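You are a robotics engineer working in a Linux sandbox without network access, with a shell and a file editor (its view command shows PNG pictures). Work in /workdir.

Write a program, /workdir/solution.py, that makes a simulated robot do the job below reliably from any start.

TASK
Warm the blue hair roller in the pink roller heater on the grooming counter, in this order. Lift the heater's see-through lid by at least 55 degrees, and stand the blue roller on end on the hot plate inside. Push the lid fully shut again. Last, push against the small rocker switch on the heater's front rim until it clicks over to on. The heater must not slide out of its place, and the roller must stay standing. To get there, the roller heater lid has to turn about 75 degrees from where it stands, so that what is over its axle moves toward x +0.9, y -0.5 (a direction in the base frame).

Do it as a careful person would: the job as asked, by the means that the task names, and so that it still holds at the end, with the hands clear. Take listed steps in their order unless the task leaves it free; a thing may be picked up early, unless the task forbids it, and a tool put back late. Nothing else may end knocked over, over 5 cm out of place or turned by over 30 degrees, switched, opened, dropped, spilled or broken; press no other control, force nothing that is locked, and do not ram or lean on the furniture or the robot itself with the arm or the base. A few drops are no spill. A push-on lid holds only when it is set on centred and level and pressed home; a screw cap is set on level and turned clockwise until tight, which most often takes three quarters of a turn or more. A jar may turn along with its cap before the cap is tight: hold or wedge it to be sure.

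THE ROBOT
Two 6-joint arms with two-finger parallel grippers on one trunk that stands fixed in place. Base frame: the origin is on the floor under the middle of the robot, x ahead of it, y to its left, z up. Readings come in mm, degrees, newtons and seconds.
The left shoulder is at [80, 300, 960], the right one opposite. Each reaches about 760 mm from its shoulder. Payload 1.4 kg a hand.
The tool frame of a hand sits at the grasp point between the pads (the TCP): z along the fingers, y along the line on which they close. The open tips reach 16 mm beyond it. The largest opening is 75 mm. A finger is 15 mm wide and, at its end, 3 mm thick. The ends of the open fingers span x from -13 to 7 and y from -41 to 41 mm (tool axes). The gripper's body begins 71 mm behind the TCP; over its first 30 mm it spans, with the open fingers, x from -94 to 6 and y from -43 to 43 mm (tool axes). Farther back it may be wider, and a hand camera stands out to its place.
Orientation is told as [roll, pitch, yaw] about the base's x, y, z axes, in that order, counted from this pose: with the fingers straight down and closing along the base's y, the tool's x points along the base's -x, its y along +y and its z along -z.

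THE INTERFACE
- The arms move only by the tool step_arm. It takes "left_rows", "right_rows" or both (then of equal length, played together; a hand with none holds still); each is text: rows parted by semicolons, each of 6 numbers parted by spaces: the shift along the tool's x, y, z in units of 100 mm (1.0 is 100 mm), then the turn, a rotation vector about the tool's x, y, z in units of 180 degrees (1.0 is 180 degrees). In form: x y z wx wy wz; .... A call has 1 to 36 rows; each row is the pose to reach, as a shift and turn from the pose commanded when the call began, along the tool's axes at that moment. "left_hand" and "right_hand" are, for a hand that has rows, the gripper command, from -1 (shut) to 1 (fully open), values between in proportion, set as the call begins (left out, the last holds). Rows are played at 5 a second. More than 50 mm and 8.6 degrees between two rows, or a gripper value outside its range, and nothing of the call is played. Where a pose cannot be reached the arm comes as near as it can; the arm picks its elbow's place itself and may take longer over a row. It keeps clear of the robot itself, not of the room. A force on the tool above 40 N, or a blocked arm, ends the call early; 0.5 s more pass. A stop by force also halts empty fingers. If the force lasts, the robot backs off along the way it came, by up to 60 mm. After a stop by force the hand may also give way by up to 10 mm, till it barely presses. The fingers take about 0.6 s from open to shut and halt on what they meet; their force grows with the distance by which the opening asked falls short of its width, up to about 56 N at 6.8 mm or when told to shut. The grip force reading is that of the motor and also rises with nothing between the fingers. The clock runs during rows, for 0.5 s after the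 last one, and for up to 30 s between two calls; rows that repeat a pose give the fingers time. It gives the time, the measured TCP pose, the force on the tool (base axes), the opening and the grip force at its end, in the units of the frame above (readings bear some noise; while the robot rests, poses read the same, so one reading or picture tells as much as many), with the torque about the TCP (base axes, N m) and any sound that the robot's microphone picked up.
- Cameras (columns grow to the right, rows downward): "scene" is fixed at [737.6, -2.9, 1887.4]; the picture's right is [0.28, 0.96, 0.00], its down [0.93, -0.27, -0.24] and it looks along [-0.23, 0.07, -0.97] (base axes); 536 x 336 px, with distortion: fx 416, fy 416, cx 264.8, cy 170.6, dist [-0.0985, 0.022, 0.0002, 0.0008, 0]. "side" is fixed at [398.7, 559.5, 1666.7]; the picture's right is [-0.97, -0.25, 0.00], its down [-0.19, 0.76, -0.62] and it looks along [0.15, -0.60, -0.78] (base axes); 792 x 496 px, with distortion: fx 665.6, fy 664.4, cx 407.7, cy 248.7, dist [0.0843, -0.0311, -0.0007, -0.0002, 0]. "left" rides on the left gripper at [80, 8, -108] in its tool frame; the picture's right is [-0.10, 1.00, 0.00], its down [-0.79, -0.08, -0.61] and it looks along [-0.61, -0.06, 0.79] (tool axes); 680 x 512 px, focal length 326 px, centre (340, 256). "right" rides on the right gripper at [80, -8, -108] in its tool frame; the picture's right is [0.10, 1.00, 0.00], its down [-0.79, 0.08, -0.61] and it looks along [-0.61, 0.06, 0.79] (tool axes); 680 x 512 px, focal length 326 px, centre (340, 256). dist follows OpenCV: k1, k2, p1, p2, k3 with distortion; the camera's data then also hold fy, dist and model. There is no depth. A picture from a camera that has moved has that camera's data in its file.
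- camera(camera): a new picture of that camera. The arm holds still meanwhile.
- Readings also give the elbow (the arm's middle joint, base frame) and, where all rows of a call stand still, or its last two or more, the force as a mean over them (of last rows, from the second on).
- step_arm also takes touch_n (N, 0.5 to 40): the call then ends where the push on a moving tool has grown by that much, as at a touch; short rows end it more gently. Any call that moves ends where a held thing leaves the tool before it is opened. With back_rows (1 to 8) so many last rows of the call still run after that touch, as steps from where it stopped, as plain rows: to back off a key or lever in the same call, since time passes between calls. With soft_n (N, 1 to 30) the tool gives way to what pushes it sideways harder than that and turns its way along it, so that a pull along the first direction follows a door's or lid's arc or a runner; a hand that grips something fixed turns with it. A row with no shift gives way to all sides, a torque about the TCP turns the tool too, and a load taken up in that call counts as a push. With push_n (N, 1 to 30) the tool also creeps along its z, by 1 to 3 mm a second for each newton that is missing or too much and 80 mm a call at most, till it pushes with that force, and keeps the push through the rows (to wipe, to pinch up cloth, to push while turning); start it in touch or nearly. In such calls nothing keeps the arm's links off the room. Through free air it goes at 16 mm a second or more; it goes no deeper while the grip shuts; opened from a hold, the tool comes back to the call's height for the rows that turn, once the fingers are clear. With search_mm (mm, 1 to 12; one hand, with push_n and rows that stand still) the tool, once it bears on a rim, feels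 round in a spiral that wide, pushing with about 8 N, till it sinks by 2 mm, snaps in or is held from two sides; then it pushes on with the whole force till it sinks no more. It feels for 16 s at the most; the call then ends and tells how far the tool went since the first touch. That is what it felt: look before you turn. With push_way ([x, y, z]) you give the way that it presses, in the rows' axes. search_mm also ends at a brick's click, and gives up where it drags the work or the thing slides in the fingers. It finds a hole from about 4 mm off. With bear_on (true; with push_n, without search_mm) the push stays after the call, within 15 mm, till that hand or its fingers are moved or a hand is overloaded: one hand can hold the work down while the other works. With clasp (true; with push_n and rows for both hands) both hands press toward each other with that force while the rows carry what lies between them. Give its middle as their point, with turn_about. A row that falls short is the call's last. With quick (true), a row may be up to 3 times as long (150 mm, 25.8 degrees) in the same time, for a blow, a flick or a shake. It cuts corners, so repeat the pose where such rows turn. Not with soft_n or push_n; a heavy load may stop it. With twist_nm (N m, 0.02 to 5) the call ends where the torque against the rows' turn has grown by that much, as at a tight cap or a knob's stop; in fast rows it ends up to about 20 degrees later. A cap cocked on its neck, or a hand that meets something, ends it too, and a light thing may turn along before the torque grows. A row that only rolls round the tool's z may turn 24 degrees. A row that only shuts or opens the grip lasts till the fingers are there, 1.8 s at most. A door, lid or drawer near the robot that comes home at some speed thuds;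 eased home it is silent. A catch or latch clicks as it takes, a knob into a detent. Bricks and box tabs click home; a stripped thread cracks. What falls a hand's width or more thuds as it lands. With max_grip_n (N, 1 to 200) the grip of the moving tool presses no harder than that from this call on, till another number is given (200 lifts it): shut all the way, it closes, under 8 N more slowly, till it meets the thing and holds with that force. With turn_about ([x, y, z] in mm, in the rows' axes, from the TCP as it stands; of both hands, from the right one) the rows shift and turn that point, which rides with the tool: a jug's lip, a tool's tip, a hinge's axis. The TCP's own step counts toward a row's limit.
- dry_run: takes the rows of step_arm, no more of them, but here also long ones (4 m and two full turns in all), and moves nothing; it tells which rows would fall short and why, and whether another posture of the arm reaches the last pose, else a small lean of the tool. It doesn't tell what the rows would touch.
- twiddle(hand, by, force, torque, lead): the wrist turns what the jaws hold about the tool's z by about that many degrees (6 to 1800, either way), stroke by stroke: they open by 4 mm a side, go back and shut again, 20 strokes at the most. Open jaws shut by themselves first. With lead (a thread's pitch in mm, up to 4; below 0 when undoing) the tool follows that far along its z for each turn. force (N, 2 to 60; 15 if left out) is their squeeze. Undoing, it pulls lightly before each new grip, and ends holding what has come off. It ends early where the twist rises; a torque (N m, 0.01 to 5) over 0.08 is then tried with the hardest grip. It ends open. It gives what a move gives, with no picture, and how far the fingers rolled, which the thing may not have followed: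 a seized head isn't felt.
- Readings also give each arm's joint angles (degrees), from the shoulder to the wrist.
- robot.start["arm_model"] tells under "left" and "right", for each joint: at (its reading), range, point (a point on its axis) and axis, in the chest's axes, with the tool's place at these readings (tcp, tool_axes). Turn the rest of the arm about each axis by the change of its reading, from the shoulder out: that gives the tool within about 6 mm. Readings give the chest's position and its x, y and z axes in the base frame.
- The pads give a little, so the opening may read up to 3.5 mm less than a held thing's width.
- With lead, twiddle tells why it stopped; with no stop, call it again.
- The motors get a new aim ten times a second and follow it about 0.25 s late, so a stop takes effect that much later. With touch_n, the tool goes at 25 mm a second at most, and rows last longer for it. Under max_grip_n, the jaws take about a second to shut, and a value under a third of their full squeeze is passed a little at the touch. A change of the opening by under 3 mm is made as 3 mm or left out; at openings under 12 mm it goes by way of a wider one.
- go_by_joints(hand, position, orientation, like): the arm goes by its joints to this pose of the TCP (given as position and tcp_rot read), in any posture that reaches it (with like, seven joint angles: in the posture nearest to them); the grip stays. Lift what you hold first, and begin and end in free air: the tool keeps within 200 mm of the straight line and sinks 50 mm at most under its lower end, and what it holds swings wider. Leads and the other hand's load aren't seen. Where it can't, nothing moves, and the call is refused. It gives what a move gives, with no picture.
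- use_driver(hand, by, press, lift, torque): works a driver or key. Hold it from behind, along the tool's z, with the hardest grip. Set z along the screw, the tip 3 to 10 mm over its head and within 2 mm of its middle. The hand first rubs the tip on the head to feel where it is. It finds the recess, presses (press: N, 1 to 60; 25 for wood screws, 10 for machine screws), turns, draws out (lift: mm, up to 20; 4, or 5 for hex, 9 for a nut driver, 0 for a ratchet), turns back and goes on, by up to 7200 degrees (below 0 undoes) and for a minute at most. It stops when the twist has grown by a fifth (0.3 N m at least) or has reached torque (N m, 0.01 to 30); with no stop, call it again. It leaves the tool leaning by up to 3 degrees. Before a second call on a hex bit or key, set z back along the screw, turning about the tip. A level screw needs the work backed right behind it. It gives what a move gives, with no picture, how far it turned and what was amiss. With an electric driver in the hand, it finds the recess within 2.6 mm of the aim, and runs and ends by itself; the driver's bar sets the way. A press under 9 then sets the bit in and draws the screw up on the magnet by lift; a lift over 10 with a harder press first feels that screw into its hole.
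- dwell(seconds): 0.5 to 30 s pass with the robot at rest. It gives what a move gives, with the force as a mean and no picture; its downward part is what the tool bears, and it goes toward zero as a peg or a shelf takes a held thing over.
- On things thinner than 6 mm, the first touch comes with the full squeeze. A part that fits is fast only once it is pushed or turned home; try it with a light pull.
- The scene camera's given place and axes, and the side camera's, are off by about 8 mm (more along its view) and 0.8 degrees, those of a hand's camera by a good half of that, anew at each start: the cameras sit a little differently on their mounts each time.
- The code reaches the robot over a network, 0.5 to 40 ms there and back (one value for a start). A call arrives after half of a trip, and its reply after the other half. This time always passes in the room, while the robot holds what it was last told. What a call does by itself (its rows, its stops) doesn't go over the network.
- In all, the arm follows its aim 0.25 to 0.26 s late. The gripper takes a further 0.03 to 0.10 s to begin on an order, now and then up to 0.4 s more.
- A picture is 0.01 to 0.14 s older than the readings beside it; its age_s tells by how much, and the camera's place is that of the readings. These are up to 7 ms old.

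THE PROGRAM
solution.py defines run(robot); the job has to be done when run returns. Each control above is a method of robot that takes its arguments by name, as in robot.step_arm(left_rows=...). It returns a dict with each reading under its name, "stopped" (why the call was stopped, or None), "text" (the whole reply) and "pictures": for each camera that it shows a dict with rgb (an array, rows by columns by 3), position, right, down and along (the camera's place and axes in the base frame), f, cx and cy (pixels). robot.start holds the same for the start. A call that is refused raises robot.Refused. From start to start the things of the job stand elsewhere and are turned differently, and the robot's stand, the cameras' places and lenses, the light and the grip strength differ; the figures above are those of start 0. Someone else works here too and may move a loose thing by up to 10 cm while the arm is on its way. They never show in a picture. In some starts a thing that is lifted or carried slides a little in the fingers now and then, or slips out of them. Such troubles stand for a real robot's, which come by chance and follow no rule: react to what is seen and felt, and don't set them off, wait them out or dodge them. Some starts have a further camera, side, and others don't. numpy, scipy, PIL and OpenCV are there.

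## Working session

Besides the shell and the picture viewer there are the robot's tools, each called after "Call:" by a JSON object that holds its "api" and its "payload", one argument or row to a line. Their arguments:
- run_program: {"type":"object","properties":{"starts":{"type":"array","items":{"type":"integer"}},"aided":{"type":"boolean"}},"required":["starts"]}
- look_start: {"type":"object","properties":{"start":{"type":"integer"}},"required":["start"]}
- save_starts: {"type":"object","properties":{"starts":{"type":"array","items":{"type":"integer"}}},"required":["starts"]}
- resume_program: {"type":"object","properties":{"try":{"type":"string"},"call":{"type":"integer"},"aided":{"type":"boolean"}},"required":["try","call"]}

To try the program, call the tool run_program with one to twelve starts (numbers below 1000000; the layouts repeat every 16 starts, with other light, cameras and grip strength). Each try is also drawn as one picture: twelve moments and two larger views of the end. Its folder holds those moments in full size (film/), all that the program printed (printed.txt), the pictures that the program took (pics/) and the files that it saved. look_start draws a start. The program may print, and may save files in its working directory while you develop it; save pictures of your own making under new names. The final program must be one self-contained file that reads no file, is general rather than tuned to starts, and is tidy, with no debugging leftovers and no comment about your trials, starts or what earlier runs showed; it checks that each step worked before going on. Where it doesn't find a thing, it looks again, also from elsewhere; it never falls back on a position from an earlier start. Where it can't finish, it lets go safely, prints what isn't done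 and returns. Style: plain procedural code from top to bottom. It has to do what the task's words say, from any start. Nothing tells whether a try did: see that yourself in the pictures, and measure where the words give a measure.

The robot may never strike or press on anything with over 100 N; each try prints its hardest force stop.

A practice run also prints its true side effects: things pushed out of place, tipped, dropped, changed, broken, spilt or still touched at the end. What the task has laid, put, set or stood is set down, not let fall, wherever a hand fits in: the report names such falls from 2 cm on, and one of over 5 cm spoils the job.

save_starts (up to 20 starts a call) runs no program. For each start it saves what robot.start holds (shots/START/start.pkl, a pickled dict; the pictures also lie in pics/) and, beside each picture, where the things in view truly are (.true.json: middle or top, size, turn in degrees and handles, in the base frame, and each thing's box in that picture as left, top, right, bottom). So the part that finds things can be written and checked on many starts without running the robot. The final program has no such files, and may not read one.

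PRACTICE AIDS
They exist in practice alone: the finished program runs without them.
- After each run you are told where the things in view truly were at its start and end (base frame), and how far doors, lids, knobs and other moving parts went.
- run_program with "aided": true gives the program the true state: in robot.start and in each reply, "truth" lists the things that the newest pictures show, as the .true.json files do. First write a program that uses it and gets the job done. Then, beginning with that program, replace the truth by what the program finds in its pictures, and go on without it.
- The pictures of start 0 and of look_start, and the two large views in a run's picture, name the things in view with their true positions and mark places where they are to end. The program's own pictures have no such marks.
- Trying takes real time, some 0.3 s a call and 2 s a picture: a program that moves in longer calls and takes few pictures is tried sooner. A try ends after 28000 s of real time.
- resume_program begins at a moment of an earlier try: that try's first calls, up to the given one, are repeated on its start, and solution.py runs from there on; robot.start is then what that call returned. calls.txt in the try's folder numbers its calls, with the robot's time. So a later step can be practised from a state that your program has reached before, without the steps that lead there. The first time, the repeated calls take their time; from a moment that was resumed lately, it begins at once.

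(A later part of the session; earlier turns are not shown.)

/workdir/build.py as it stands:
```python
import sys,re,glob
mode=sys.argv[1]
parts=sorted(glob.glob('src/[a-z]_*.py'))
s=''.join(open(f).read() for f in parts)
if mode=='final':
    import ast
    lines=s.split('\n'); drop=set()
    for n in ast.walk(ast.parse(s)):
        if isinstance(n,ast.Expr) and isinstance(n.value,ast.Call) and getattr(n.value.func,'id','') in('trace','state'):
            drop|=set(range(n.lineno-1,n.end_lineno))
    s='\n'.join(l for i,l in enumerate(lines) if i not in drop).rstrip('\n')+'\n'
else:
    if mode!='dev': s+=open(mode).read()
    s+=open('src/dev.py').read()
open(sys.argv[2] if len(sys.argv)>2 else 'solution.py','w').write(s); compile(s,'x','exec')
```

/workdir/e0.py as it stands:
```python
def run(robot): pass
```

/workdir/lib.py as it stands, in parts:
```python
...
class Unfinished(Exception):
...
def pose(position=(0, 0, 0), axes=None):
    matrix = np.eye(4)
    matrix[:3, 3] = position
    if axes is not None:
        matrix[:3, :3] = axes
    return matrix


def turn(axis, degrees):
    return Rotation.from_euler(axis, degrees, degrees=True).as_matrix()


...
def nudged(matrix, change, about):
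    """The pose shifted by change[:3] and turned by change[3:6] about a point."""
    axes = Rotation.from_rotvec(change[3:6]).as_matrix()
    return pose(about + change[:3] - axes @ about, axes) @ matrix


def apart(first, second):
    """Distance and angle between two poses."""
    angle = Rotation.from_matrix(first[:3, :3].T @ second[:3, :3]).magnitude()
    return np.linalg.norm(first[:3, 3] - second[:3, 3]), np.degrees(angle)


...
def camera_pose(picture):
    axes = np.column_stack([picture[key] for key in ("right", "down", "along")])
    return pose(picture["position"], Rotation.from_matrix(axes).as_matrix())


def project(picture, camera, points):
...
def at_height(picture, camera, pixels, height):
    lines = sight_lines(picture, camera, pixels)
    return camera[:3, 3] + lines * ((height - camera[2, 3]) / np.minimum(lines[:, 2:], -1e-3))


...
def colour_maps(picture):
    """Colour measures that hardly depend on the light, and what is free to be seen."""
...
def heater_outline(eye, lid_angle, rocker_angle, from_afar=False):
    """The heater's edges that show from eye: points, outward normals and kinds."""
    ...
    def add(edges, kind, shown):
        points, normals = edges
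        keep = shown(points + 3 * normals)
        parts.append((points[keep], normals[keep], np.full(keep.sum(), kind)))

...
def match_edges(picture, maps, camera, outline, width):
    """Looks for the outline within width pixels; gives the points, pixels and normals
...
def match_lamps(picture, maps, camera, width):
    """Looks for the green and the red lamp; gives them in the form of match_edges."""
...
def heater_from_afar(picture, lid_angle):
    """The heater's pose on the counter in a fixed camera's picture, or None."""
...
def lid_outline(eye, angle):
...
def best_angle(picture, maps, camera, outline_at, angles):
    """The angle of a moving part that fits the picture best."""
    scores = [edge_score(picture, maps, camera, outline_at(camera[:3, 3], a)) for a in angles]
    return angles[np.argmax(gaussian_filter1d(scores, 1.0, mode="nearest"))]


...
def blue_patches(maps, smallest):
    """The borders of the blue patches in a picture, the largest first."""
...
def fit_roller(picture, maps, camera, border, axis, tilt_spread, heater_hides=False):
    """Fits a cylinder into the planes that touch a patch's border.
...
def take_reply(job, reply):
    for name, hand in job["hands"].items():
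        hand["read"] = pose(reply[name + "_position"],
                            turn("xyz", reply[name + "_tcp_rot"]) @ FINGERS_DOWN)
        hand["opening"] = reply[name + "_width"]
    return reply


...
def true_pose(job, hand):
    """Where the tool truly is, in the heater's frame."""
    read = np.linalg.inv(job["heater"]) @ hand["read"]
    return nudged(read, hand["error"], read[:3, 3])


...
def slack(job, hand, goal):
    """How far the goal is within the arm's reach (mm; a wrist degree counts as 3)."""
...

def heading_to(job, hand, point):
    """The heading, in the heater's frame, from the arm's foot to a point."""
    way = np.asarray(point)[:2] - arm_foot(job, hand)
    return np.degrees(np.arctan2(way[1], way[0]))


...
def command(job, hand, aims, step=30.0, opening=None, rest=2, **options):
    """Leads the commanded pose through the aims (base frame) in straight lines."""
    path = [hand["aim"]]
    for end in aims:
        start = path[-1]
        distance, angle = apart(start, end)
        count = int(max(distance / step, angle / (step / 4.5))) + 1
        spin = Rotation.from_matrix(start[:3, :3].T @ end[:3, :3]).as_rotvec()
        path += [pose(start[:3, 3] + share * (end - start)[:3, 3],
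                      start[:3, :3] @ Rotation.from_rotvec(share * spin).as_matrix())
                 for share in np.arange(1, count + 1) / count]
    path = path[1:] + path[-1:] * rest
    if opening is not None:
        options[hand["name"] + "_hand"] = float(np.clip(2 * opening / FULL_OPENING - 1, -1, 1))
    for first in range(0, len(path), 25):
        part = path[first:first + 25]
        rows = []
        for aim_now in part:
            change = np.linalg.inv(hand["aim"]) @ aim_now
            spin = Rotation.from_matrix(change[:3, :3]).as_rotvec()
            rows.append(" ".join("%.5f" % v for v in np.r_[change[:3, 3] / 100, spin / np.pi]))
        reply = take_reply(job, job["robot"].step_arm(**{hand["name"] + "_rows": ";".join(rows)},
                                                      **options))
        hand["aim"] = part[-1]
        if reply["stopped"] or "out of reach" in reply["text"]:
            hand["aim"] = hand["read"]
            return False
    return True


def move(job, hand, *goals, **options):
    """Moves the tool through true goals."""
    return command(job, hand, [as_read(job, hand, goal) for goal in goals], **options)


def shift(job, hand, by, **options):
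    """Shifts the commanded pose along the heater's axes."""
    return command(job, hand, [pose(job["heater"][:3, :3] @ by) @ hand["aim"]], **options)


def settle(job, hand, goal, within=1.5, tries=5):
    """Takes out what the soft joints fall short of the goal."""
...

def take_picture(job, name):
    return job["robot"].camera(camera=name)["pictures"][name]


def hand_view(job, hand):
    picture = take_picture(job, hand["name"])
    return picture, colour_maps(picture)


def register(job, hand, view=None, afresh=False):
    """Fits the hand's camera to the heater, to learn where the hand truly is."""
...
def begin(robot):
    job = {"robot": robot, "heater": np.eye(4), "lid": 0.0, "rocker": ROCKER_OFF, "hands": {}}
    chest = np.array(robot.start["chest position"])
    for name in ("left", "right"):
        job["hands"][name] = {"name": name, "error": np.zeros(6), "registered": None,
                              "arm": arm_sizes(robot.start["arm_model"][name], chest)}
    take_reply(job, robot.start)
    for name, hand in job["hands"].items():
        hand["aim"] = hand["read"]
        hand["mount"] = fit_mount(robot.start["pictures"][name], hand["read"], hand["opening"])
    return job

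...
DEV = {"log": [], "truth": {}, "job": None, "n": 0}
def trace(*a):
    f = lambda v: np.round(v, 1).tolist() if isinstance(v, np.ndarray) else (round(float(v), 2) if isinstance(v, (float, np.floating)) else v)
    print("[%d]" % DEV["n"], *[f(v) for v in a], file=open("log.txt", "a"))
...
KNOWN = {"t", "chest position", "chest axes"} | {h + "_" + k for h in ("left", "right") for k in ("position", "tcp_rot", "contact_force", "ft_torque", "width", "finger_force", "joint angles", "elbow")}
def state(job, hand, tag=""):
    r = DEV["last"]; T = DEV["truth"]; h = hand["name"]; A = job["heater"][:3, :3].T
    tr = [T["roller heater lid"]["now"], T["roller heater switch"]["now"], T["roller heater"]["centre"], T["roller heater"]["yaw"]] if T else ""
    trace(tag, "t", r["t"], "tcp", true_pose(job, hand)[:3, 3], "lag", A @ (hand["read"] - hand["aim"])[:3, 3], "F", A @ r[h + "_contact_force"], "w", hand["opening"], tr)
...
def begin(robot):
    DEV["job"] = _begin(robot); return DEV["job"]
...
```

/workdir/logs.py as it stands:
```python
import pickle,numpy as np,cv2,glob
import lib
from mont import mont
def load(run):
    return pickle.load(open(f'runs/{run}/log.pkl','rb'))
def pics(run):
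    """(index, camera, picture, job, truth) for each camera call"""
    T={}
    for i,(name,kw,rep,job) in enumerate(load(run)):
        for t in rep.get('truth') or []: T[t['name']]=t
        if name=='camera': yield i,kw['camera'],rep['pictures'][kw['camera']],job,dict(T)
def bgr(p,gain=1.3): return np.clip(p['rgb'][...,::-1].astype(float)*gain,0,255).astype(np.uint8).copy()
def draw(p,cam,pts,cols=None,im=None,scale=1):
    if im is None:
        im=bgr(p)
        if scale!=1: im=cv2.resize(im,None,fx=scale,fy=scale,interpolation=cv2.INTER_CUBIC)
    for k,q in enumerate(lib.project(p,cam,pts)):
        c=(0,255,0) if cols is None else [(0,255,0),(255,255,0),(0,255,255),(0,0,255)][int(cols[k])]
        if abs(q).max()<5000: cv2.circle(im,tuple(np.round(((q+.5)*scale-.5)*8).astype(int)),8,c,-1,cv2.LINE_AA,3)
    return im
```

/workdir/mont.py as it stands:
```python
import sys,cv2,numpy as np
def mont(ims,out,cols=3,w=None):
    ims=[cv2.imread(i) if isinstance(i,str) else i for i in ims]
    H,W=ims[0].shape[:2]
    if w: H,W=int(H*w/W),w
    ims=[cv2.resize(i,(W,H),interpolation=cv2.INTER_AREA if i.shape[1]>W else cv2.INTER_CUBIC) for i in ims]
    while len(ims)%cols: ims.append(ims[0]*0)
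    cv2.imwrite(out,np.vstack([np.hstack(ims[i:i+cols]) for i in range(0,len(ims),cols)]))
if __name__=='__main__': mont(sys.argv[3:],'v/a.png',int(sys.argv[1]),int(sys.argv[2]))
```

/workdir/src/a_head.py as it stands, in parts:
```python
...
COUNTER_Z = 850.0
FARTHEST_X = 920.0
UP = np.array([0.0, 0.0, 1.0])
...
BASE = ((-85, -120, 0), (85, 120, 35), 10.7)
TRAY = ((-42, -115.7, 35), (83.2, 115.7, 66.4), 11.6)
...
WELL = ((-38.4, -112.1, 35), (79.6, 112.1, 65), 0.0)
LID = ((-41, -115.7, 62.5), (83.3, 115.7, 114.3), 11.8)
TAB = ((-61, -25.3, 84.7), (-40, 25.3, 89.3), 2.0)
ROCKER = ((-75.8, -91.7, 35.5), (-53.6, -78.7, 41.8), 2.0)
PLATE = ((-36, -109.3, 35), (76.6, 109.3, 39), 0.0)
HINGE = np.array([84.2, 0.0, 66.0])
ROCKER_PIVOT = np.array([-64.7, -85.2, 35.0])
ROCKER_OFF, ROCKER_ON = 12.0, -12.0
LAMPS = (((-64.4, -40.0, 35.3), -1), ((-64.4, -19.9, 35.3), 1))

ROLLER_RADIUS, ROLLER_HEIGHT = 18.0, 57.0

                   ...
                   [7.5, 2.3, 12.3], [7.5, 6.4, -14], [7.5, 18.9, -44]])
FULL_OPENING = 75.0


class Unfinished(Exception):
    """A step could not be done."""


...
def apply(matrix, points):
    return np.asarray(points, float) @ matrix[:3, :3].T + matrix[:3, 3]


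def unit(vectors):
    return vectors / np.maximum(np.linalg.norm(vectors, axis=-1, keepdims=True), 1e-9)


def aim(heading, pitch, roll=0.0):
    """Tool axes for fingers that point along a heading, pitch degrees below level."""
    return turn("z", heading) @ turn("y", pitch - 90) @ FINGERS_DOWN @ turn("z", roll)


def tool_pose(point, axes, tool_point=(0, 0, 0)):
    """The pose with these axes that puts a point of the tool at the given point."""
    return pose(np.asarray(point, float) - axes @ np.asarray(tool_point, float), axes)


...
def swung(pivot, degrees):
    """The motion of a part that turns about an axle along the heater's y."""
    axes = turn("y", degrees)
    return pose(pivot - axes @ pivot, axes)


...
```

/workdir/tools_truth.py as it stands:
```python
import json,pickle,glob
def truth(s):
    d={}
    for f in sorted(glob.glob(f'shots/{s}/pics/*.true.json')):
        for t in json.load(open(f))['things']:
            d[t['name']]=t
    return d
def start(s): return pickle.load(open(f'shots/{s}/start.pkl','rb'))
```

View /workdir/v/a.png

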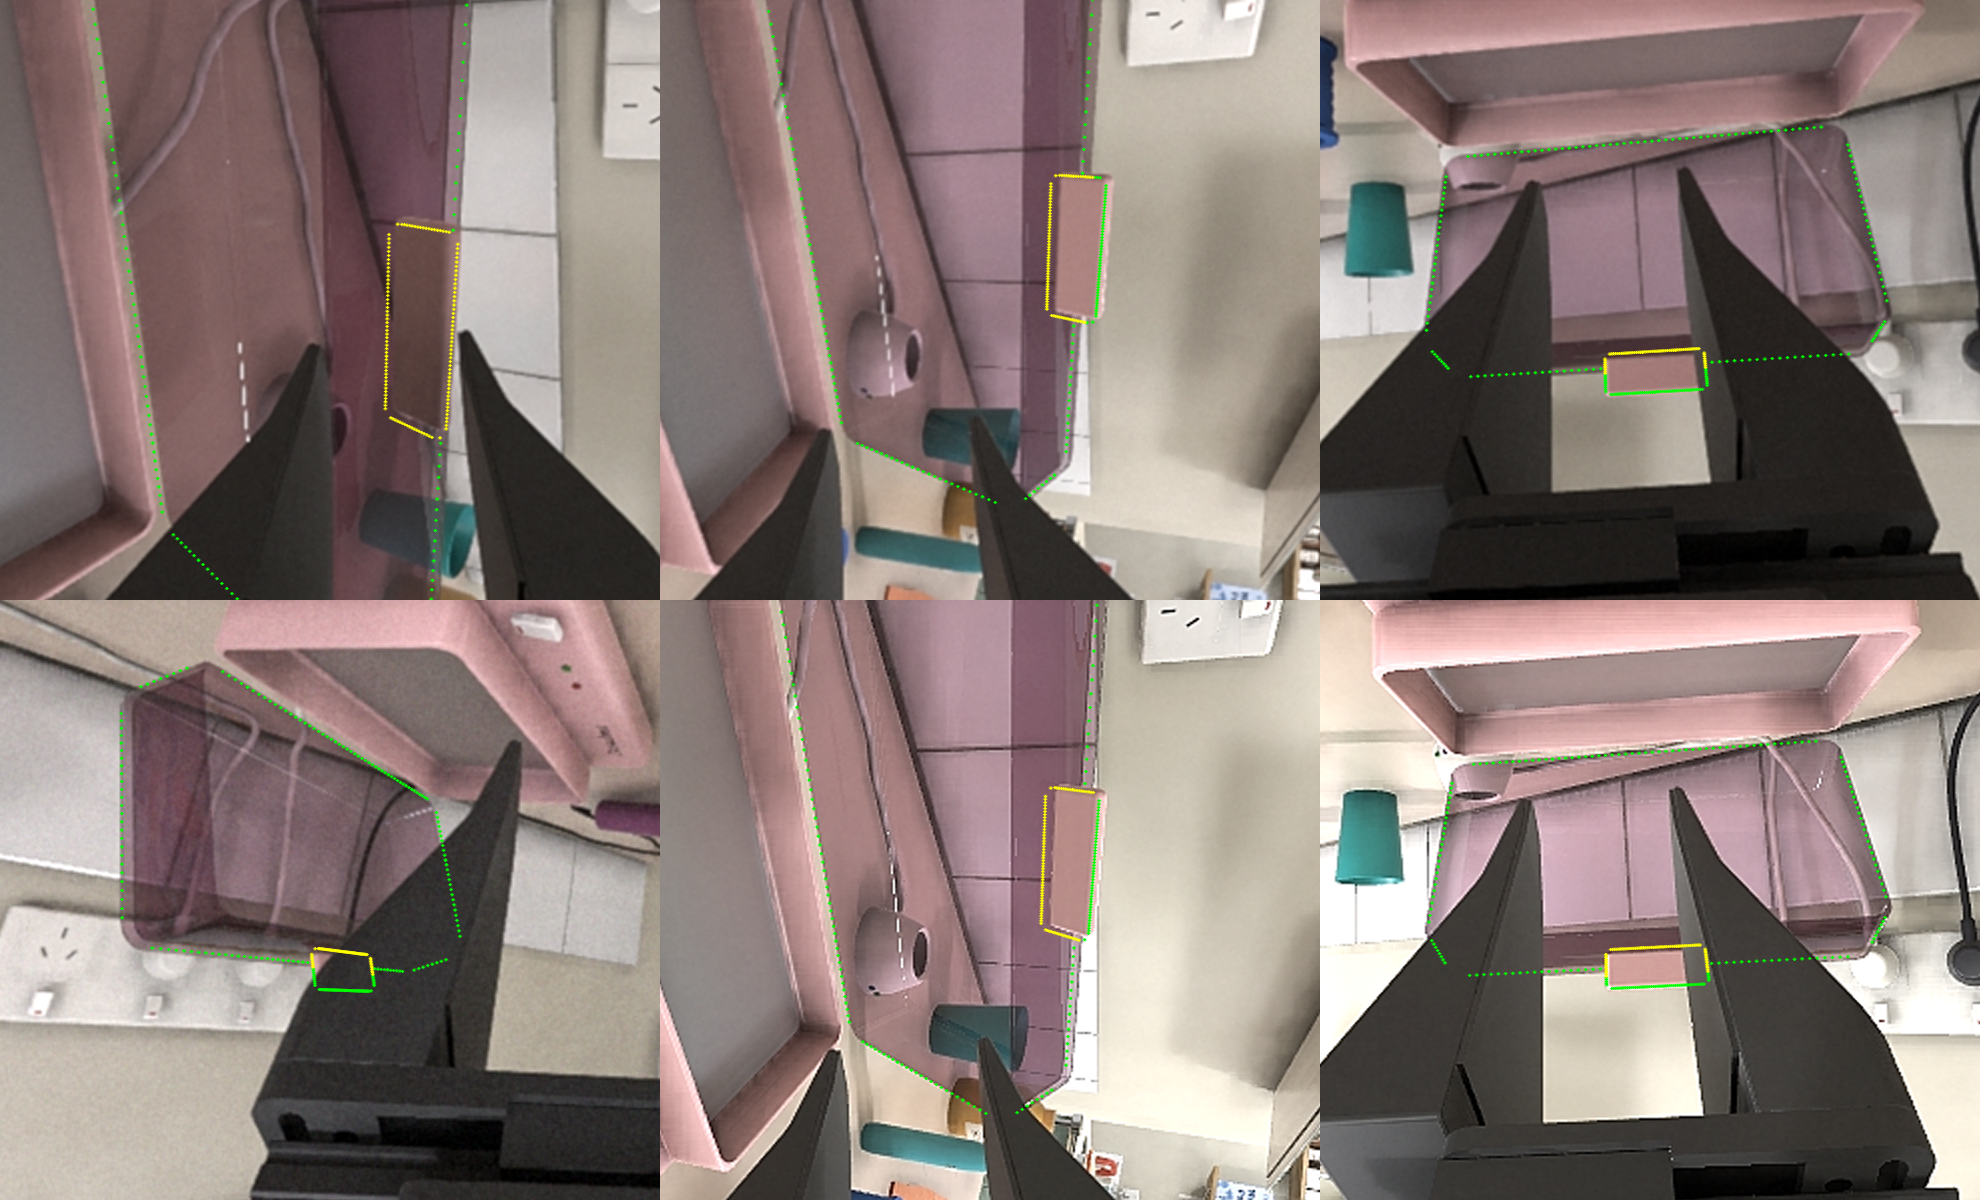

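```bash
cd /workdir && cat > t12.py <<'E'
from logs import *
import lib
from lib import *
lib.trace=lambda *a: None
V=[]
for run in ('005_start0','005_start5'):
  for i,c,p,job,T in pics(run):
    if c in('left','right') and (i>46 or i<6):
        job['heater']=lib.pose(T['roller heater']['centre'][:2]+[850],lib.turn('z',-30)); job['lid']=T['roller heater lid']['now']
        h=job['hands'][c]; m=colour_maps(p); register(job,h,(p,m),afresh=(c=='right'))
        V.append((p,m,true_pose(job,h)@h['mount'],job['lid']))
names=['hx','hz','tb0','tb1','tz0','tz1','ty','lx0','lx1','ly','ltop','lr','lz0']
g0=np.array([84.2,66,-61,-41,84.7,89.3,25.3,-41,83.3,115.7,114.3,11.8,62.5])
def outline(eye,a,g):
    lib.HINGE=np.array([g[0],0,g[1]]); lib.TAB=((g[2],-g[6],g[4]),(g[3],g[6],g[5]),2.0); lib.LID=((g[7],-g[9],g[12]),(g[8],g[9],g[10]),g[11])
    o=lib.heater_outline(eye,a,12); o2=lib.lid_outline(eye,a)
    t=np.r_[np.zeros(len(o[0])),np.ones(len(o2[0]))]
    return tuple(np.concatenate(c) for c in zip(o,o2))+(t,)
cams=[v[2] for v in V]; g=g0.copy()
for it,w in enumerate((6,5,4,4,3,3,3)):
    rows=[];rs=[];tags=[]
    for k,(p,m,_,a) in enumerate(V):
        cam=cams[k]; eye=cam[:3,3]; o=outline(eye,a,g)
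        pts,found,ac,_=match_edges(p,m,cam,o[:3],w)
        idx=[np.abs(o[0]-q).sum(1).argmin() for q in pts]; nn=o[1][idx]; tg=o[3][idx]
        l=match_lamps(p,m,cam,w); n0=len(pts)
        pts,found,ac=[np.concatenate(z) for z in zip((pts,found,ac),l)]
        f=lambda c,P:((project(p,c,P)-found)*ac).sum(1)
        r=f(cam,pts); J=np.zeros((len(r),len(g)+6*len(V)))
        for j in range(6):
            d=np.zeros(6); d[j]=1e-3 if j>2 else .1; J[:,len(g)+6*k+j]=(f(nudged(cam,d,eye),pts)-r)/d[j]
        for j in range(len(g)):
            g2=g.copy(); g2[j]+=.02; o2=outline(eye,a,g2); P=pts.copy()
            dd=o2[0][None]-pts[:n0,None]; b=(dd**2).sum(2).argmin(1); s=(dd[np.arange(n0),b]*nn).sum(1); s[abs(s)>.06]=0
            P[:n0]+=s[:,None]*nn
            J[:,j]=(f(cam,P)-r)/.02
        rows.append(J); rs.append(r); tags.append(np.r_[tg,np.full(len(r)-n0,2)])
    J=np.vstack(rows); r=np.concatenate(rs); tags=np.concatenate(tags); W=1/(1+(r/(w/3))**2)*np.where(tags==1,.5,1)
    pr=np.r_[np.full(len(g),1/1**2),np.tile([.02]*3+[2000]*3,len(V))]
    d=-np.linalg.solve((J.T*W)@J+np.diag(pr),(J.T*W)@r); g+=d[:len(g)]
    cams=[nudged(c,d[len(g)+6*k:][:6],c[:3,3]) for k,c in enumerate(cams)]
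print(dict(zip(names,g.round(1).tolist())),[round(float(np.median(abs(r[tags==t]))),2) for t in range(3)])
print([round(float(x),1) for c,v in zip(cams,V) for x in apart(c,v[2])])
outline(eye,0,g)
for (p,m,cam,a),c2 in zip(V,cams): print(a,best_angle(p,m,cam,lib.lid_outline,np.arange(-3,98,.5)),best_angle(p,m,c2,lib.lid_outline,np.arange(-3,98,.5)),end=' | ')
E
python3 t12.py
```

```text
{'hx': 85.2, 'hz': 65.7, 'tb0': -61.4, 'tb1': -42.1, 'tz0': 84.8, 'tz1': 89.9, 'ty': 25.0, 'lx0': -40.1, 'lx1': 86.4, 'ly': 117.6, 'ltop': 112.3, 'lr': 14.5, 'lz0': 62.4} [0.24, 0.26, 0.09]
[2.0, 0.4, 4.4, 1.2, 1.1, 0.1, 2.1, 0.3, 0.2, 0.1, 0.1, 0.0, 0.4, 0.1, 0.2, 0.1, 0.3, 0.0, 1.1, 0.2, 1.7, 0.5, 1.2, 0.2, 0.5, 0.1, 0.1, 0.0, 1.1, 0.2, 0.4, 0.1, 0.3, 0.1, 0.2, 0.1]
-0.0 0.0 0.0 | -0.0 0.0 0.0 | 67.4 68.0 67.5 | 67.4 66.5 67.0 | 67.4 67.0 67.5 | 67.4 68.0 68.0 | 67.4 68.0 67.5 | 67.4 68.0 67.5 | 67.4 67.0 67.5 | -0.0 0.0 0.0 | -0.0 0.0 0.0 | 61.8 62.5 62.0 | 61.8 61.0 61.0 | 61.8 61.0 61.0 | 61.8 61.5 61.5 | 61.8 62.0 62.0 | 61.8 61.5 62.0 | 61.8 62.0 62.0 | 
```

```bash
cd /workdir && python3 - <<'E'
s=open('src/a_head.py').read()
s=s.replace("LID = ((-41, -115.7, 62.5), (83.3, 115.7, 114.3), 11.8)","LID = ((-40.1, -117.6, 62.4), (86.4, 117.6, 112.3), 14.5)")
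s=s.replace("TAB = ((-61, -25.3, 84.7), (-40, 25.3, 89.3), 2.0)","TAB = ((-61.4, -25, 84.8), (-42, 25, 89.9), 2.0)")
s=s.replace("HINGE = np.array([84.2, 0.0, 66.0])","HINGE = np.array([85.2, 0.0, 65.7])")
s=s.replace("ROCKER_OFF, ROCKER_ON = 12.0, -12.0","ROCKER_OFF, ROCKER_ON = 12.0, -12.0")
s=s.replace("ROLLER_RADIUS, ROLLER_HEIGHT = 18.0, 57.0","ROLLER_RADIUS, ROLLER_HEIGHT = 17.7, 56.0")
open('src/a_head.py','w').write(s)
E
python3 build.py e0.py lib.py; cat > t13.py <<'E'
from lib import *
from tools_truth import *
class R: pass
r=R(); r.start=start(0); job=begin(r); L=job['hands']['left']
for c in ((667,158),(667,108),(667,58),(717,108),(717,58)):
    job['heater']=pose([*c,850],turn('z',-30)); print(c,round(heading_to(job,L,[60,0,0])))
    for th in (65,70,75,80):
        e=apply(swung(HINGE,th),[-61.4,-10,89.9])+[0,0,6]
        out=[]
        for roll,pt,dh in ((0,[7,0,8],0),(90,[-3,-4,8],-12)):
            hd=heading_to(job,L,e)+dh
            out.append([round(slack(job,L,tool_pose(e,aim(hd,ph,roll),pt))) for ph in (-20,-10,0,10,20,30)])
        print('  ',th,*out)
E
python3 t13.py
```

```text
(667, 158) 15
   65 [72, 110, 91, 62, 26, -14] [54, 90, 84, 78, 65, 30]
   70 [79, 97, 78, 50, 14, -26] [62, 90, 84, 78, 53, 18]
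   75 [86, 85, 66, 38, 2, -38] [70, 90, 84, 68, 41, 6]
   80 [79, 72, 54, 26, -9, -49] [73, 79, 73, 56, 29, -5]
(667, 108) 11
   65 [79, 95, 77, 49, 13, -27] [63, 90, 84, 78, 51, 17]
   70 [87, 83, 64, 36, 1, -39] [71, 89, 83, 66, 39, 5]
   75 [77, 70, 52, 24, -11, -51] [71, 76, 70, 53, 27, -7]
   80 [64, 58, 40, 12, -23, -62] [58, 64, 58, 41, 15, -19]
(667, 58) 8
   65 [85, 78, 60, 32, -3, -43] [73, 84, 78, 61, 35, 1]
   70 [72, 65, 47, 20, -15, -55] [65, 71, 66, 49, 22, -11]
   75 [59, 52, 35, 7, -27, -67] [52, 58, 53, 36, 10, -23]
   80 [46, 40, 22, -5, -39, -79] [40, 46, 40, 24, -2, -35]
(717, 108) 13
   65 [56, 50, 32, 5, -29, -68] [49, 55, 50, 34, 8, -25]
   70 [43, 37, 20, -7, -41, -81] [36, 42, 37, 21, -5, -37]
   75 [30, 24, 7, -19, -53, -93] [23, 30, 25, 9, -17, -50]
   80 [18, 12, -5, -31, -65, -104] [11, 17, 12, -4, -29, -61]
(717, 58) 9
   65 [39, 33, 16, -10, -44, -83] [32, 38, 33, 18, -8, -40]
   70 [26, 20, 4, -23, -57, -96] [19, 26, 21, 5, -20, -53]
   75 [13, 8, -9, -35, -69, -108] [6, 13, 8, -8, -33, -65]
   80 [0, -5, -22, -47, -81, -120] [-6, 0, -5, -20, -45, -77]
```

```bash
cd /workdir && python3 - <<'E'
s=open('src/c_arm.py').read()
s=s.replace('''def heading_to(job, hand, point):''','''def box_distance(box, points):
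    """Signed distances of points from a box."""
    low, high = np.array(box[0]), np.array(box[1])
    beyond = np.maximum(low - points, points - high)
    return np.linalg.norm(np.maximum(beyond, 0), axis=1) + np.minimum(beyond.max(1), 0)


def clearance(job, hand, goal, opening):
    """How far the fingers, gripper and camera stay from the counter and the heater."""
    half = opening / 2
    corners = np.array([[6, 43, -101], [7, half + 19, -44], [7, half + 7, -14], [7, half + 3, 16],
                        [-13, half + 3, 16], [-42, half + 12, -36], [-92, half + 15, -55],
                        [-94, 43, -101]])
    side = np.linspace(corners[:-1], corners[1:], 5).reshape(-1, 3)
    points = apply(goal, np.vstack([side, side * [1, -1, 1], hand["mount"][:3, 3]]))
    well = (np.subtract(WELL[0], (0, 0, 99)), np.add(WELL[1], (0, 0, 99)))
    distances = np.min([points[:, 2], box_distance(BASE, points), box_distance(PLATE, points),
                        np.maximum(box_distance(TRAY, points), -box_distance(well, points)),
                        box_distance(LID, apply(swung(HINGE, -job["lid"]), points))], axis=0)
    distances[-1] -= CAMERA_RADIUS
    return distances.min()


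def steepest(job, hand, goal_at, pitches, spare=12):
    """The goal with the first of the pitches that leaves reach to spare."""
    goals = [goal_at(pitch) for pitch in pitches]
    return max(goals, key=lambda goal: min(slack(job, hand, goal), spare))


def heading_to(job, hand, point):''')
s=s.replace('''def take_picture(job, name):''','''def set_fingers(job, hand, opening, **options):
    command(job, hand, [hand["aim"]], opening=opening, rest=4, **options)


def park(job, hand):
    """Draws the hand back, high and clear of the counter."""
    command(job, hand, [pose(hand["home"], aim(0, 65))])


def take_picture(job, name):''')
s=s.replace('''        hand["aim"] = hand["read"]
        hand["mount"]''','''        hand["aim"] = hand["read"]
        hand["home"] = np.append(hand["arm"]["foot"] + [350, 0], COUNTER_Z + 160)
        hand["mount"]''')
s=s.replace('''    job = {"robot": robot, "heater": np.eye(4), "lid": 0.0, "rocker": ROCKER_OFF, "hands": {}}''','''    job = {"robot": robot, "heater": np.eye(4), "lid": 0.0, "rocker": ROCKER_OFF, "hands": {},
           "fixed": [name for name in ("scene", "side") if name in robot.start["pictures"]]}''')
open('src/c_arm.py','w').write(s)
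s=open('src/a_head.py').read()
s=s.replace("FULL_OPENING = 75.0\n","FULL_OPENING = 75.0\nCAMERA_RADIUS = 16.0\nGRIP_FORCE = 15.0\nRELEASE_OPENING = 52.0\nLID_WIDE_OPEN, LID_OPEN_ENOUGH = 76.0, 68.0\n")
open('src/a_head.py','w').write(s)
s=open('src/dev.py').read()
s=s.replace('''def state(job, hand, tag=""):
    r = DEV["last"]; T''','''def state(job, hand, tag="", peek=False):
    if peek and DEV["truth"]: job["robot"].camera(camera=peek)
    r = DEV["last"]; T''')
s=s.replace('''T["roller heater"]["yaw"]] if T else ""''','''T["roller heater"]["yaw"], T["blue hair roller"]["centre"]] if T else ""''')
open('src/dev.py','w').write(s)
E
cat > src/d_lid.py <<'E'


# ---------------------------------------------------------------- the heater

def find_heater(job):
    for _ in range(2):
        for name in job["fixed"]:
            heater = heater_from_afar(take_picture(job, name), job["lid"])
            if heater is not None:
                job["heater"] = heater
                for hand in job["hands"].values():
                    hand["error"], hand["registered"] = np.zeros(6), None
                return
        for hand in job["hands"].values():
            park(job, hand)
    raise Unfinished("the heater is not to be seen")


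def sight_heater(job, hand, point, opening=FULL_OPENING):
    """Takes the hand to a point before the heater and registers it there."""
    for back in (0, 30, 60):
        spot = np.add(point, (-back, 0, back / 2))
        heading = heading_to(job, hand, spot) * (0.5 if hand["name"] == "left" else 1)
        move(job, hand, steepest(job, hand, lambda pitch: pose(spot, aim(heading, pitch)),
                                 range(50, 25, -5)), opening=opening)
        view = hand_view(job, hand)
        if register(job, hand, view, afresh=True) and np.linalg.norm(hand["error"][:2]) < 50:
            return view
        park(job, hand)
        find_heater(job)
    raise Unfinished("the hand's camera does not make out the heater")


def measure_lid(job, hand):
    """Registers the hand and reads the lid's angle from the same picture."""
    view = hand_view(job, hand)
    if not register(job, hand, view):
        job["lid"] = 0.0 if job["lid"] > 5 else LID_WIDE_OPEN
        if not register(job, hand, view, afresh=True):
            return False
    job["lid"] = best_angle(*view, true_pose(job, hand) @ hand["mount"], lid_outline,
                            np.arange(-2, 97, 0.5))
    trace("lid", job["lid"])
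    return True


def on_edge(job, hand, point, tool_point, pitch=10):
    """The pose with the fingers one above the other and a point of them at the given point."""
    heading = np.clip(heading_to(job, hand, HINGE) - 12, -15, 15)
    return steepest(job, hand, lambda p: tool_pose(point, aim(heading, p, 90), tool_point),
                    range(pitch, -13, -2))


def about_hinge(point):
    """A point's angle and radius about the hinge."""
    way = np.asarray(point) - HINGE
    return np.degrees(np.arctan2(way[2], -way[0])), np.hypot(way[0], way[2])


def swing_lid(job, hand, lid_point, tool_point, until, pitch=10, press=0.0):
    """Takes a point of the lid along its arc with a point of the fingers. Where the lid
    stands steep, the fingers are sent press mm toward the hinge, to hold by friction."""
    rest_angle, radius = about_hinge(lid_point)
    aimed = true_pose(job, hand)[:3, 3] + job["heater"][:3, :3].T @ (hand["aim"] - hand["read"])[:3, 3]
    aim_angle, aim_radius = about_hinge(aimed + true_pose(job, hand)[:3, :3] @ tool_point)
    way = np.sign(until - job["lid"])
    pressed = 0.0
    for _ in range(25):
        angle, now_radius = about_hinge(apply(true_pose(job, hand), tool_point))
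        left = (until + rest_angle - angle) * way
        state(job, hand, "swing %.1f r %.1f aim %.1f %.1f" % (angle - rest_angle, now_radius - radius, aim_angle - rest_angle, aim_radius - radius), "scene")
        if left < 1.0 or (aim_angle - angle) * way > 20:
            break
        wanted = press * np.clip((angle - rest_angle - 40) / 15, 0, 1)
        if wanted == 0:
            aim_radius -= np.clip(0.6 * (now_radius - radius), -4, 4)
        aim_radius, pressed = aim_radius + pressed - wanted, wanted
        aim_angle += way * np.clip(left, 2, 8)
        point = apply(swung(HINGE, aim_angle), HINGE + [-aim_radius, lid_point[1], 0])
        if not move(job, hand, on_edge(job, hand, point, tool_point, pitch), step=10, rest=0):
            break
    job["lid"] = max(angle - rest_angle, 0.0)


def open_lid(job, hand):
    """Lifts the lid by its tab with the lower finger of the open hand."""
    tip = np.array([-3, -FULL_OPENING / 2, 16])
    sight_heater(job, hand, (-150, 0, 150))
    for _ in range(3):
        lid = swung(HINGE, job["lid"])
        under = apply(lid, (-51, 0, 74))
        move(job, hand, pose((-125, 0, under[2] + 65), aim(0, 28, 45)),
             on_edge(job, hand, under - (40, 0, 0), tip))
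        register(job, hand)
        goal = on_edge(job, hand, under - (22, 0, 0), tip)
        move(job, hand, goal, step=10)
        settle(job, hand, goal, within=2.5)
        register(job, hand)
        state(job, hand, "before tab", "scene")
        goal = on_edge(job, hand, under, tip)
        shift(job, hand, (goal - true_pose(job, hand))[:3, 3], step=6)
        settle(job, hand, goal, within=2.5, tries=3)
        state(job, hand, "under tab", "scene")
        swing_lid(job, hand, (-51, 0, TAB[0][2]), tip, LID_WIDE_OPEN)
        shift(job, hand, (-45, 0, 0), step=12, rest=0)
        move(job, hand, on_edge(job, hand, (-105, 0, 175), (0, 0, 0), 20))
        state(job, hand, "out", "scene")
        if measure_lid(job, hand) and job["lid"] >= LID_OPEN_ENOUGH:
            return park(job, hand)
    raise Unfinished("the lid does not open far enough")


def close_lid(job, hand):
    """Draws the lid forward and presses it down by its tab, with the flat of the shut fingers."""
    flat, tip = np.array([-3, -3.5, 6]), np.array([-3, -3, 16])
    edge, rim = (TAB[0][0], -8, TAB[1][2]), (TAB[1][0], -8, 74)
    sight_heater(job, hand, (-150, 0, 160), opening=0)
    for _ in range(5):
        move(job, hand, on_edge(job, hand, (-105, 0, 175 if job["lid"] > 5 else 125), (0, 0, 0), 20))
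        if not measure_lid(job, hand):
            sight_heater(job, hand, (-150, 0, 160), opening=0)
            continue
        if job["lid"] < 1:
            return
        lid = swung(HINGE, job["lid"])
        lid_point, tool_point, until = edge, flat, -15
        if slack(job, hand, on_edge(job, hand, apply(lid, edge) + 10 * UP, flat, 6)) < 12:
            lid_point, tool_point, until = rim, tip, 55
        above = apply(lid, lid_point) + 10 * UP
        goal = on_edge(job, hand, above, tool_point, 20)
        move(job, hand, pose((-45, 0, 8)) @ goal)
        move(job, hand, goal, step=10)
        settle(job, hand, goal, within=2.5, tries=3)
        state(job, hand, "above", "left")
        shift(job, hand, -22 * UP, step=8)
        state(job, hand, "pressed", "left")
        swing_lid(job, hand, lid_point, tool_point, until, 20, press=4.0)
        shift(job, hand, (0, 0, 35), step=12, rest=0)
        shift(job, hand, (-40, 0, 10), rest=0)
    raise Unfinished("the lid does not stay shut")


def switch_on(job, hand):
    """Presses the raised front end of the rocker straight down with the shut fingers."""
    tip, end = np.array([7, 0, 16]), np.array([-71, ROCKER_PIVOT[1], 43])
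    heading = heading_to(job, hand, end)

    def tip_at(point):
        return tool_pose(point, aim(heading, 40), tip)

    for _ in range(3):
        move(job, hand, tip_at(end + (-60, 0, 80)), tip_at(end + (-40, 0, 40)), opening=0)
        view = hand_view(job, hand)
        register(job, hand, view, afresh=True)
        job["rocker"] = best_angle(*view, true_pose(job, hand) @ hand["mount"], rocker_outline,
                                   np.arange(-18, 19, 2.0))
        trace("rocker", job["rocker"])
        if job["rocker"] < -4:
            return park(job, hand)
        move(job, hand, tip_at(end + 14 * UP), step=12)
        register(job, hand)
        settle(job, hand, tip_at(end + 8 * UP))
        state(job, hand, "over rocker", "left")
        for _ in range(10):
            shift(job, hand, -7 * UP, step=7, rest=0)
            state(job, hand, "press", "scene")
            if job["clicked"]:
                break
        move(job, hand, tip_at(end + 25 * UP), step=12, rest=0)
    raise Unfinished("the switch does not click over")
E
cat > src/e_roller.py <<'E'


# ---------------------------------------------------------------- the roller

def roller_from_afar(job):
    """Places of blue things of the roller's size on the counter, the likeliest first."""
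    for name in job["fixed"]:
        picture = take_picture(job, name)
        camera, found = camera_pose(picture), []
        for border in blue_patches(colour_maps(picture), 40):
            middle = (border.min(0) + border.max(0)) / 2
            place = at_height(picture, camera, middle, COUNTER_Z + ROLLER_HEIGHT / 2)[0]
            size = (np.sqrt(cv2.contourArea(cv2.convexHull(border.astype(np.float32))))
                    * np.linalg.norm(place - camera[:3, 3]) / picture["f"])
            trace("blue", name, place, size)
            if 430 < place[0] < FARTHEST_X and abs(place[1]) < 650 and 22 < size < 60:
                found.append((abs(size - 40), apply(np.linalg.inv(job["heater"]), place)))
        yield from (place for _, place in sorted(found, key=lambda entry: entry[0]))


def sight_roller(job, hand, near, view=None, axis=None):
    """The roller's middle and axis as the hand's camera sees them, or None."""
    picture, maps = view or hand_view(job, hand)
    camera = true_pose(job, hand) @ hand["mount"]
    guesses = [(UP, 3)] + [(turn("z", yaw)[0], 10) for yaw in range(0, 180, 45)]
    if axis is not None:
        guesses = [(axis, 15)]
    best, least = None, 1.5
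    for border in blue_patches(maps, 300)[:4]:
        for guess, spread in guesses:
            middle, seen_axis, error = fit_roller(picture, maps, camera, border, guess, spread, True)
            if error < least and np.linalg.norm(middle - near) < 150:
                best, least = (middle, seen_axis), error
    trace("roller", *(best or ()), least)
    return best


def best_placing(job, hand, middle, axis, leans=(0,)):
    """The best pose that stands a roller, held so in the tool's axes, on the plate; and its merit."""
    best, most = None, -np.inf
    for x, y, lean in itertools.product(range(-6, 21, 5), range(-80, 1, 10), leans):
        spot = np.array([x, y, PLATE[1][2] + ROLLER_HEIGHT / 2])
        axes = aim(heading_to(job, hand, spot), 30)
        axes = Rotation.align_vectors([UP], [axes @ axis])[0].as_matrix() @ axes @ turn("y", lean)
        goal = tool_pose(spot, axes, middle)
        reach = slack(job, hand, pose(HOVER * UP) @ goal)
        room = min(clearance(job, hand, pose(rise * UP) @ goal, RELEASE_OPENING) for rise in (0, HOVER))
        merit = (2 * min(reach - 10, 0) + 2 * min(room - 10, 0) + min(reach, 20) / 4 + min(room, 20) / 4
                 - abs(y) / 12 - abs(x - 19) / 8 - abs(lean) / 2)
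        if merit > most:
            best, most = goal, merit
            DEV["plan"] = (x, y, lean, reach, room)
    return best, most


def best_grip(job, hand, middle):
    """The pose in which to take the standing roller so that it can be put on the plate."""
    best, most = None, -np.inf
    for pitch in range(26, 48, 3):
        axes = aim(heading_to(job, hand, middle), pitch)
        camera_drop = CAMERA_RADIUS - (axes @ hand["mount"][:3, 3])[2]
        rise = np.clip(camera_drop + 10 - ROLLER_HEIGHT / 2, 2, 18)
        goal = tool_pose(middle + rise * UP, axes, (0, 0, 2))
        merit = (best_placing(job, hand, apply(np.linalg.inv(goal), middle), axes.T @ UP)[1]
                 + 2 * min(slack(job, hand, goal) - 15, 0) - rise / 3
                 + 2 * min(clearance(job, hand, goal, FULL_OPENING) - 8, 0))
        trace("grip", pitch, rise, merit, np.array(DEV["plan"]))
        if merit > most:
            best, most = goal, merit
    return best


def holds_roller(hand):
    return 24 < hand["opening"] < 40


def pick_roller(job, hand):
    """Takes the roller; gives its middle and axis in the tool's axes, or None."""
    for place in roller_from_afar(job):
        heading = heading_to(job, hand, place)
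        back = -turn("z", heading)[:, 0]
        move(job, hand, steepest(job, hand, lambda pitch: pose(
            place + 80 * back + 90 * UP, aim(heading, pitch)), range(50, 25, -5)), opening=FULL_OPENING)
        seen = sight_roller(job, hand, place)
        if seen is not None:
            break
        park(job, hand)
    else:
        return None
    middle, axis = seen
    grip = best_grip(job, hand, middle)
    back = -unit(grip[:3, 2] * [1, 1, 0])
    for offset in (55 * back + 20 * UP, 25 * back + 4 * UP, 0 * back):
        goal = pose(offset) @ grip
        move(job, hand, goal, step=15)
        settle(job, hand, goal, within=3 if offset.any() else 2, tries=1 if offset.any() else 4)
        seen = sight_roller(job, hand, middle)
        state(job, hand, "approach")
        if seen is None or seen[1][2] < 0.9 or np.linalg.norm(seen[0] - middle) > 20:
            shift(job, hand, 50 * back + 50 * UP)
            return None
        grip, middle = pose(seen[0] - middle) @ grip, seen[0]
    settle(job, hand, grip, within=2, tries=2)
    set_fingers(job, hand, 0, max_grip_n=GRIP_FORCE)
    state(job, hand, "gripped", "right")
    tool = np.linalg.inv(true_pose(job, hand))
    shift(job, hand, 30 * UP, step=12)
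    state(job, hand, "lifted")
    return held_roller(job, hand, (apply(tool, middle), tool[:3, :3] @ UP))


def held_roller(job, hand, held, view=None):
    """Looks how the roller lies in the fingers now; None if it is gone."""
    tool = true_pose(job, hand)
    if not holds_roller(hand):
        return None
    seen = sight_roller(job, hand, apply(tool, held[0]), view, tool[:3, :3] @ held[1])
    if seen is None:
        return held
    trace("held", apply(np.linalg.inv(tool), seen[0]), tool[:3, :3].T @ seen[1])
    return apply(np.linalg.inv(tool), seen[0]), tool[:3, :3].T @ seen[1]


def place_roller(job, hand, held):
    """Carries the roller over the plate and sets it down; whether it then stands there."""
    goal = best_placing(job, hand, *held, LEANS)[0]
    hover = pose(HOVER * UP) @ goal
    here = true_pose(job, hand)
    drawn_back = pose(-40 * unit(here[:3, 2] * [1, 1, 0]) + 30 * UP) @ here
    beside = pose((-35, -165, hover[2, 3]), hover[:3, :3])
    for stops in ((drawn_back, beside), (hover,)):
        move(job, hand, *stops, step=20)
        view = hand_view(job, hand)
        register(job, hand, view, afresh=len(stops) > 1)
        held = held_roller(job, hand, held, view)
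        state(job, hand, "carry")
        if held is None:
            return False
    goal = best_placing(job, hand, *held, LEANS)[0]
    trace("place", np.array(DEV["plan"]))
    move(job, hand, pose(14 * UP) @ goal, step=10)
    settle(job, hand, pose(10 * UP) @ goal, within=4, tries=2)
    view = hand_view(job, hand)
    register(job, hand, view)
    held = held_roller(job, hand, held, view)
    if held is None:
        return False
    for _ in range(8):
        tool = true_pose(job, hand)
        gap = apply(tool, held[0])[2] - ROLLER_HEIGHT / 2 - PLATE[1][2]
        state(job, hand, "lower %.1f" % gap, "scene")
        if gap < 1:
            break
        shift(job, hand, -np.clip(gap, 4, 8) * UP, step=5, rest=0)
    shift(job, hand, -4 * UP, step=5, rest=0)
    middle = apply(true_pose(job, hand), held[0])
    state(job, hand, "down", "right")
    set_fingers(job, hand, RELEASE_OPENING)
    state(job, hand, "released", "right")
    shift(job, hand, -40 * tool[:3, 2] + 20 * UP, step=10, rest=0)
    move(job, hand, pose(-70 * tool[:3, 2] + 40 * UP) @ tool, step=20)
    view = hand_view(job, hand)
    register(job, hand, view)
    seen = sight_roller(job, hand, middle, view)
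    state(job, hand, "left standing")
    return seen is not None and seen[1][2] > 0.95


def load_roller(job, hand):
    park(job, hand)
    sight_heater(job, hand, (-130, -200, 150))
    for _ in range(6):
        held = pick_roller(job, hand)
        placed = held is not None and place_roller(job, hand, held)
        park(job, hand)
        if placed:
            return
    raise Unfinished("the roller does not stand on the hot plate")


def run(robot):
    job = begin(robot)
    left, right = job["hands"]["left"], job["hands"]["right"]
    try:
        find_heater(job)
        park(job, left)
        open_lid(job, left)
        load_roller(job, right)
        close_lid(job, left)
        switch_on(job, left)
    except Unfinished as trouble:
        print("Not done:", trouble)
E
python3 - <<'E'
s=open('/workdir/src/a_head.py').read()
s=s.replace("RELEASE_OPENING = 52.0\n","RELEASE_OPENING = 52.0\nHOVER = 42.0\nLEANS = (0, -4, 4, -8, 8)\n")
open('/workdir/src/a_head.py','w').write(s)
s=open('/workdir/src/c_arm.py').read()
s=s.replace('''        hand["opening"] = reply[name + "_width"]
''','''        hand["opening"] = reply[name + "_width"]
    job["clicked"] = "click" in reply["text"]
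''')
open('/workdir/src/c_arm.py','w').write(s)
E
python3 build.py dev && python3 build.py dev lib.py && cat > t14.py <<'E'
from lib import *
import lib,time,glob
from tools_truth import *
lib.trace=lambda *a: print('    ',*[np.round(v,1) if isinstance(v,(np.ndarray,float)) else v for v in a]) if a[0]==W else None
class R:
    def camera(s,camera): return {'pictures':s.start['pictures']}
for s in range(16):
    r=R(); r.start=start(s); job=begin(r); T=truth(s); job['heater']=pose(T['roller heater']['centre'][:2]+[850],turn('z',-30)); job['lid']=75
    W=''; pl=[apply(job['heater'],p)-T['blue hair roller']['centre'] for p in roller_from_afar(job)]
    print(s,T['roller heater']['centre'][:2],T['blue hair roller']['centre'][:2],np.round(pl).tolist())
    if s in(0,1,2,3,5):
        W='grip'; t=time.process_time(); best_grip(job,job['hands']['right'],apply(np.linalg.inv(job['heater']),T['blue hair roller']['centre'])); print(time.process_time()-t)
E
python3 t14.py
```

```text
0 [667.0, 158.0] [633.0, -43.0] [[2.0, -1.0, 0.0], [-4.0, -7.0, 0.0]]
     grip 26 18.0 -19.1 [  4.  -80.    0.   18.   12.8]
     grip 29 18.0 -11.8 [ -1.  -80.    0.    9.1  11.3]
     grip 32 12.5 -36.5 [ -6.  -80.    0.    1.8   6. ]
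     grip 35 5.2 -59.4 [  4.  -80.    0.  -11.4   7.3]
     grip 38 2.0 -85.8 [  4.  -80.    0.  -22.1   5.9]
     grip 41 2.0 -113.8 [ -6.  -80.    0.  -30.2   2.1]
     grip 44 2.0 -141.6 [ -1.  -80.    0.  -44.6   3.8]
     grip 47 2.0 -169.3 [ -1.  -80.    0.  -57.1   4. ]
0.17254318699999993
1 [667.0, 58.0] [620.0, -212.0] [[4.0, -19.0, -0.0], [8.0, 5.0, 0.0]]
     grip 26 18.0 -1.5 [  9.  -30.    0.   23.6  13.1]
     grip 29 13.0 -1.6 [  4.  -30.    0.   16.9  11.6]
     grip 32 6.1 -2.3 [  4.  -50.    0.   24.    9.2]
     grip 35 2.0 -8.9 [  4.  -60.    0.   21.8   6. ]
     grip 38 2.0 -8.4 [  4.  -70.    0.   17.7   6.9]
     grip 41 2.0 -15.7 [ -1.  -80.    0.   15.7   4.6]
     grip 44 2.0 -30.3 [ -6.  -80.    0.    5.7   3.3]
     grip 47 2.0 -59.0 [ -6.  -80.    0.   -7.    3.1]
0.17325319699999997
2 [717.0, 108.0] [691.0, -125.0] [[-1.0, -5.0, 0.0], [-10.0, -7.0, 0.0]]
     grip 26 18.0 -18.4 [ -6.  -80.    0.    7.2   9.5]
     grip 29 13.4 -41.5 [ -6.  -80.    0.   -2.1   7.8]
     grip 32 6.5 -68.8 [ -1.  -80.    0.  -13.5   5.7]
     grip 35 2.0 -92.9 [ -1.  -80.    0.  -23.5   4.3]
     grip 38 2.0 -119.1 [ -6.  -80.    0.  -32.8   2.3]
     grip 41 2.0 -145.0 [ -6.  -80.    0.  -44.9   2.9]
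     grip 44 2.0 -181.5 [ -6.  -80.    0.  -57.2   2.9]
     grip 47 2.0 -234.1 [ -6.  -80.    0.  -69.8   2.8]
0.17157341599999998
3 [667.0, 108.0] [620.0, -189.0] [[-14.0, -14.0, 0.0], [1.0, -1.0, 0.0]]
     grip 26 18.0 -11.2 [  4.  -50.    0.   18.5  13.2]
     grip 29 17.3 -5.2 [  4.  -70.    0.   24.3  13.2]
     grip 32 10.2 -5.9 [  4.  -80.    0.   23.7   9.4]
     grip 35 3.1 -10.6 [  4.  -80.    0.   14.6   6.8]
     grip 38 2.0 -28.1 [  4.  -80.    0.    3.    6.4]
     grip 41 2.0 -55.0 [ -6.  -80.    0.   -4.7   2.6]
     grip 44 2.0 -83.3 [ -6.  -80.    0.  -17.1   2.5]
     grip 47 2.0 -111.9 [ -6.  -80.    0.  -29.7   2.4]
0.1732805770000001
4 [667.0, 108.0] [632.0, -143.0] [[-7.0, -6.0, 0.0], [-13.0, -0.0, -0.0]]
5 [717.0, 58.0] [673.0, -276.0] [[9.0, -8.0, 0.0], [-8.0, 9.0, 0.0]]
     grip 26 18.0 -18.5 [  9.  -80.    0.   21.   12.7]
     grip 29 18.0 -8.0 [ -1.  -80.    0.   15.5  13. ]
     grip 32 13.3 -15.9 [ -6.  -80.    0.    8.5   8.5]
     grip 35 6.3 -44.0 [ -6.  -80.    0.   -0.6   4.1]
     grip 38 2.0 -69.9 [ -1.  -80.    0.  -13.7   4.8]
     grip 41 2.0 -96.1 [ -6.  -80.    0.  -23.2   2.9]
     grip 44 2.0 -122.7 [ -6.  -80.    0.  -35.6   3.5]
     grip 47 2.0 -150.8 [ -6.  -80.    0.  -48.1   3.6]
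0.1721618359999999
6 [717.0, 108.0] [649.0, -200.0] [[-1.0, 9.0, 0.0], [0.0, -8.0, 0.0]]
7 [717.0, 58.0] [645.0, -143.0] [[11.0, -14.0, 0.0], [5.0, 5.0, 0.0]]
8 [667.0, 158.0] [643.0, -131.0] [[17.0, -6.0, 0.0], [-7.0, -6.0, 0.0]]
9 [717.0, 108.0] [688.0, -195.0] [[-5.0, 14.0, 0.0], [0.0, 7.0, 0.0]]
10 [667.0, 158.0] [613.0, -133.0] [[-6.0, 5.0, 0.0], [10.0, 8.0, 0.0]]
11 [667.0, 58.0] [640.0, -160.0] [[-1.0, 9.0, -0.0], [-0.0, -29.0, 0.0]]
12 [667.0, 108.0] [607.0, -135.0] [[14.0, -4.0, 0.0], [-10.0, 10.0, 0.0]]
13 [717.0, 58.0] [672.0, -276.0] [[10.0, -1.0, -0.0], [7.0, 11.0, 0.0]]
14 [667.0, 158.0] [619.0, -90.0] [[-13.0, -11.0, 0.0], [5.0, -14.0, 0.0]]
15 [667.0, 158.0] [645.0, -106.0] [[2.0, 5.0, 0.0], [9.0, -2.0, 0.0]]
```

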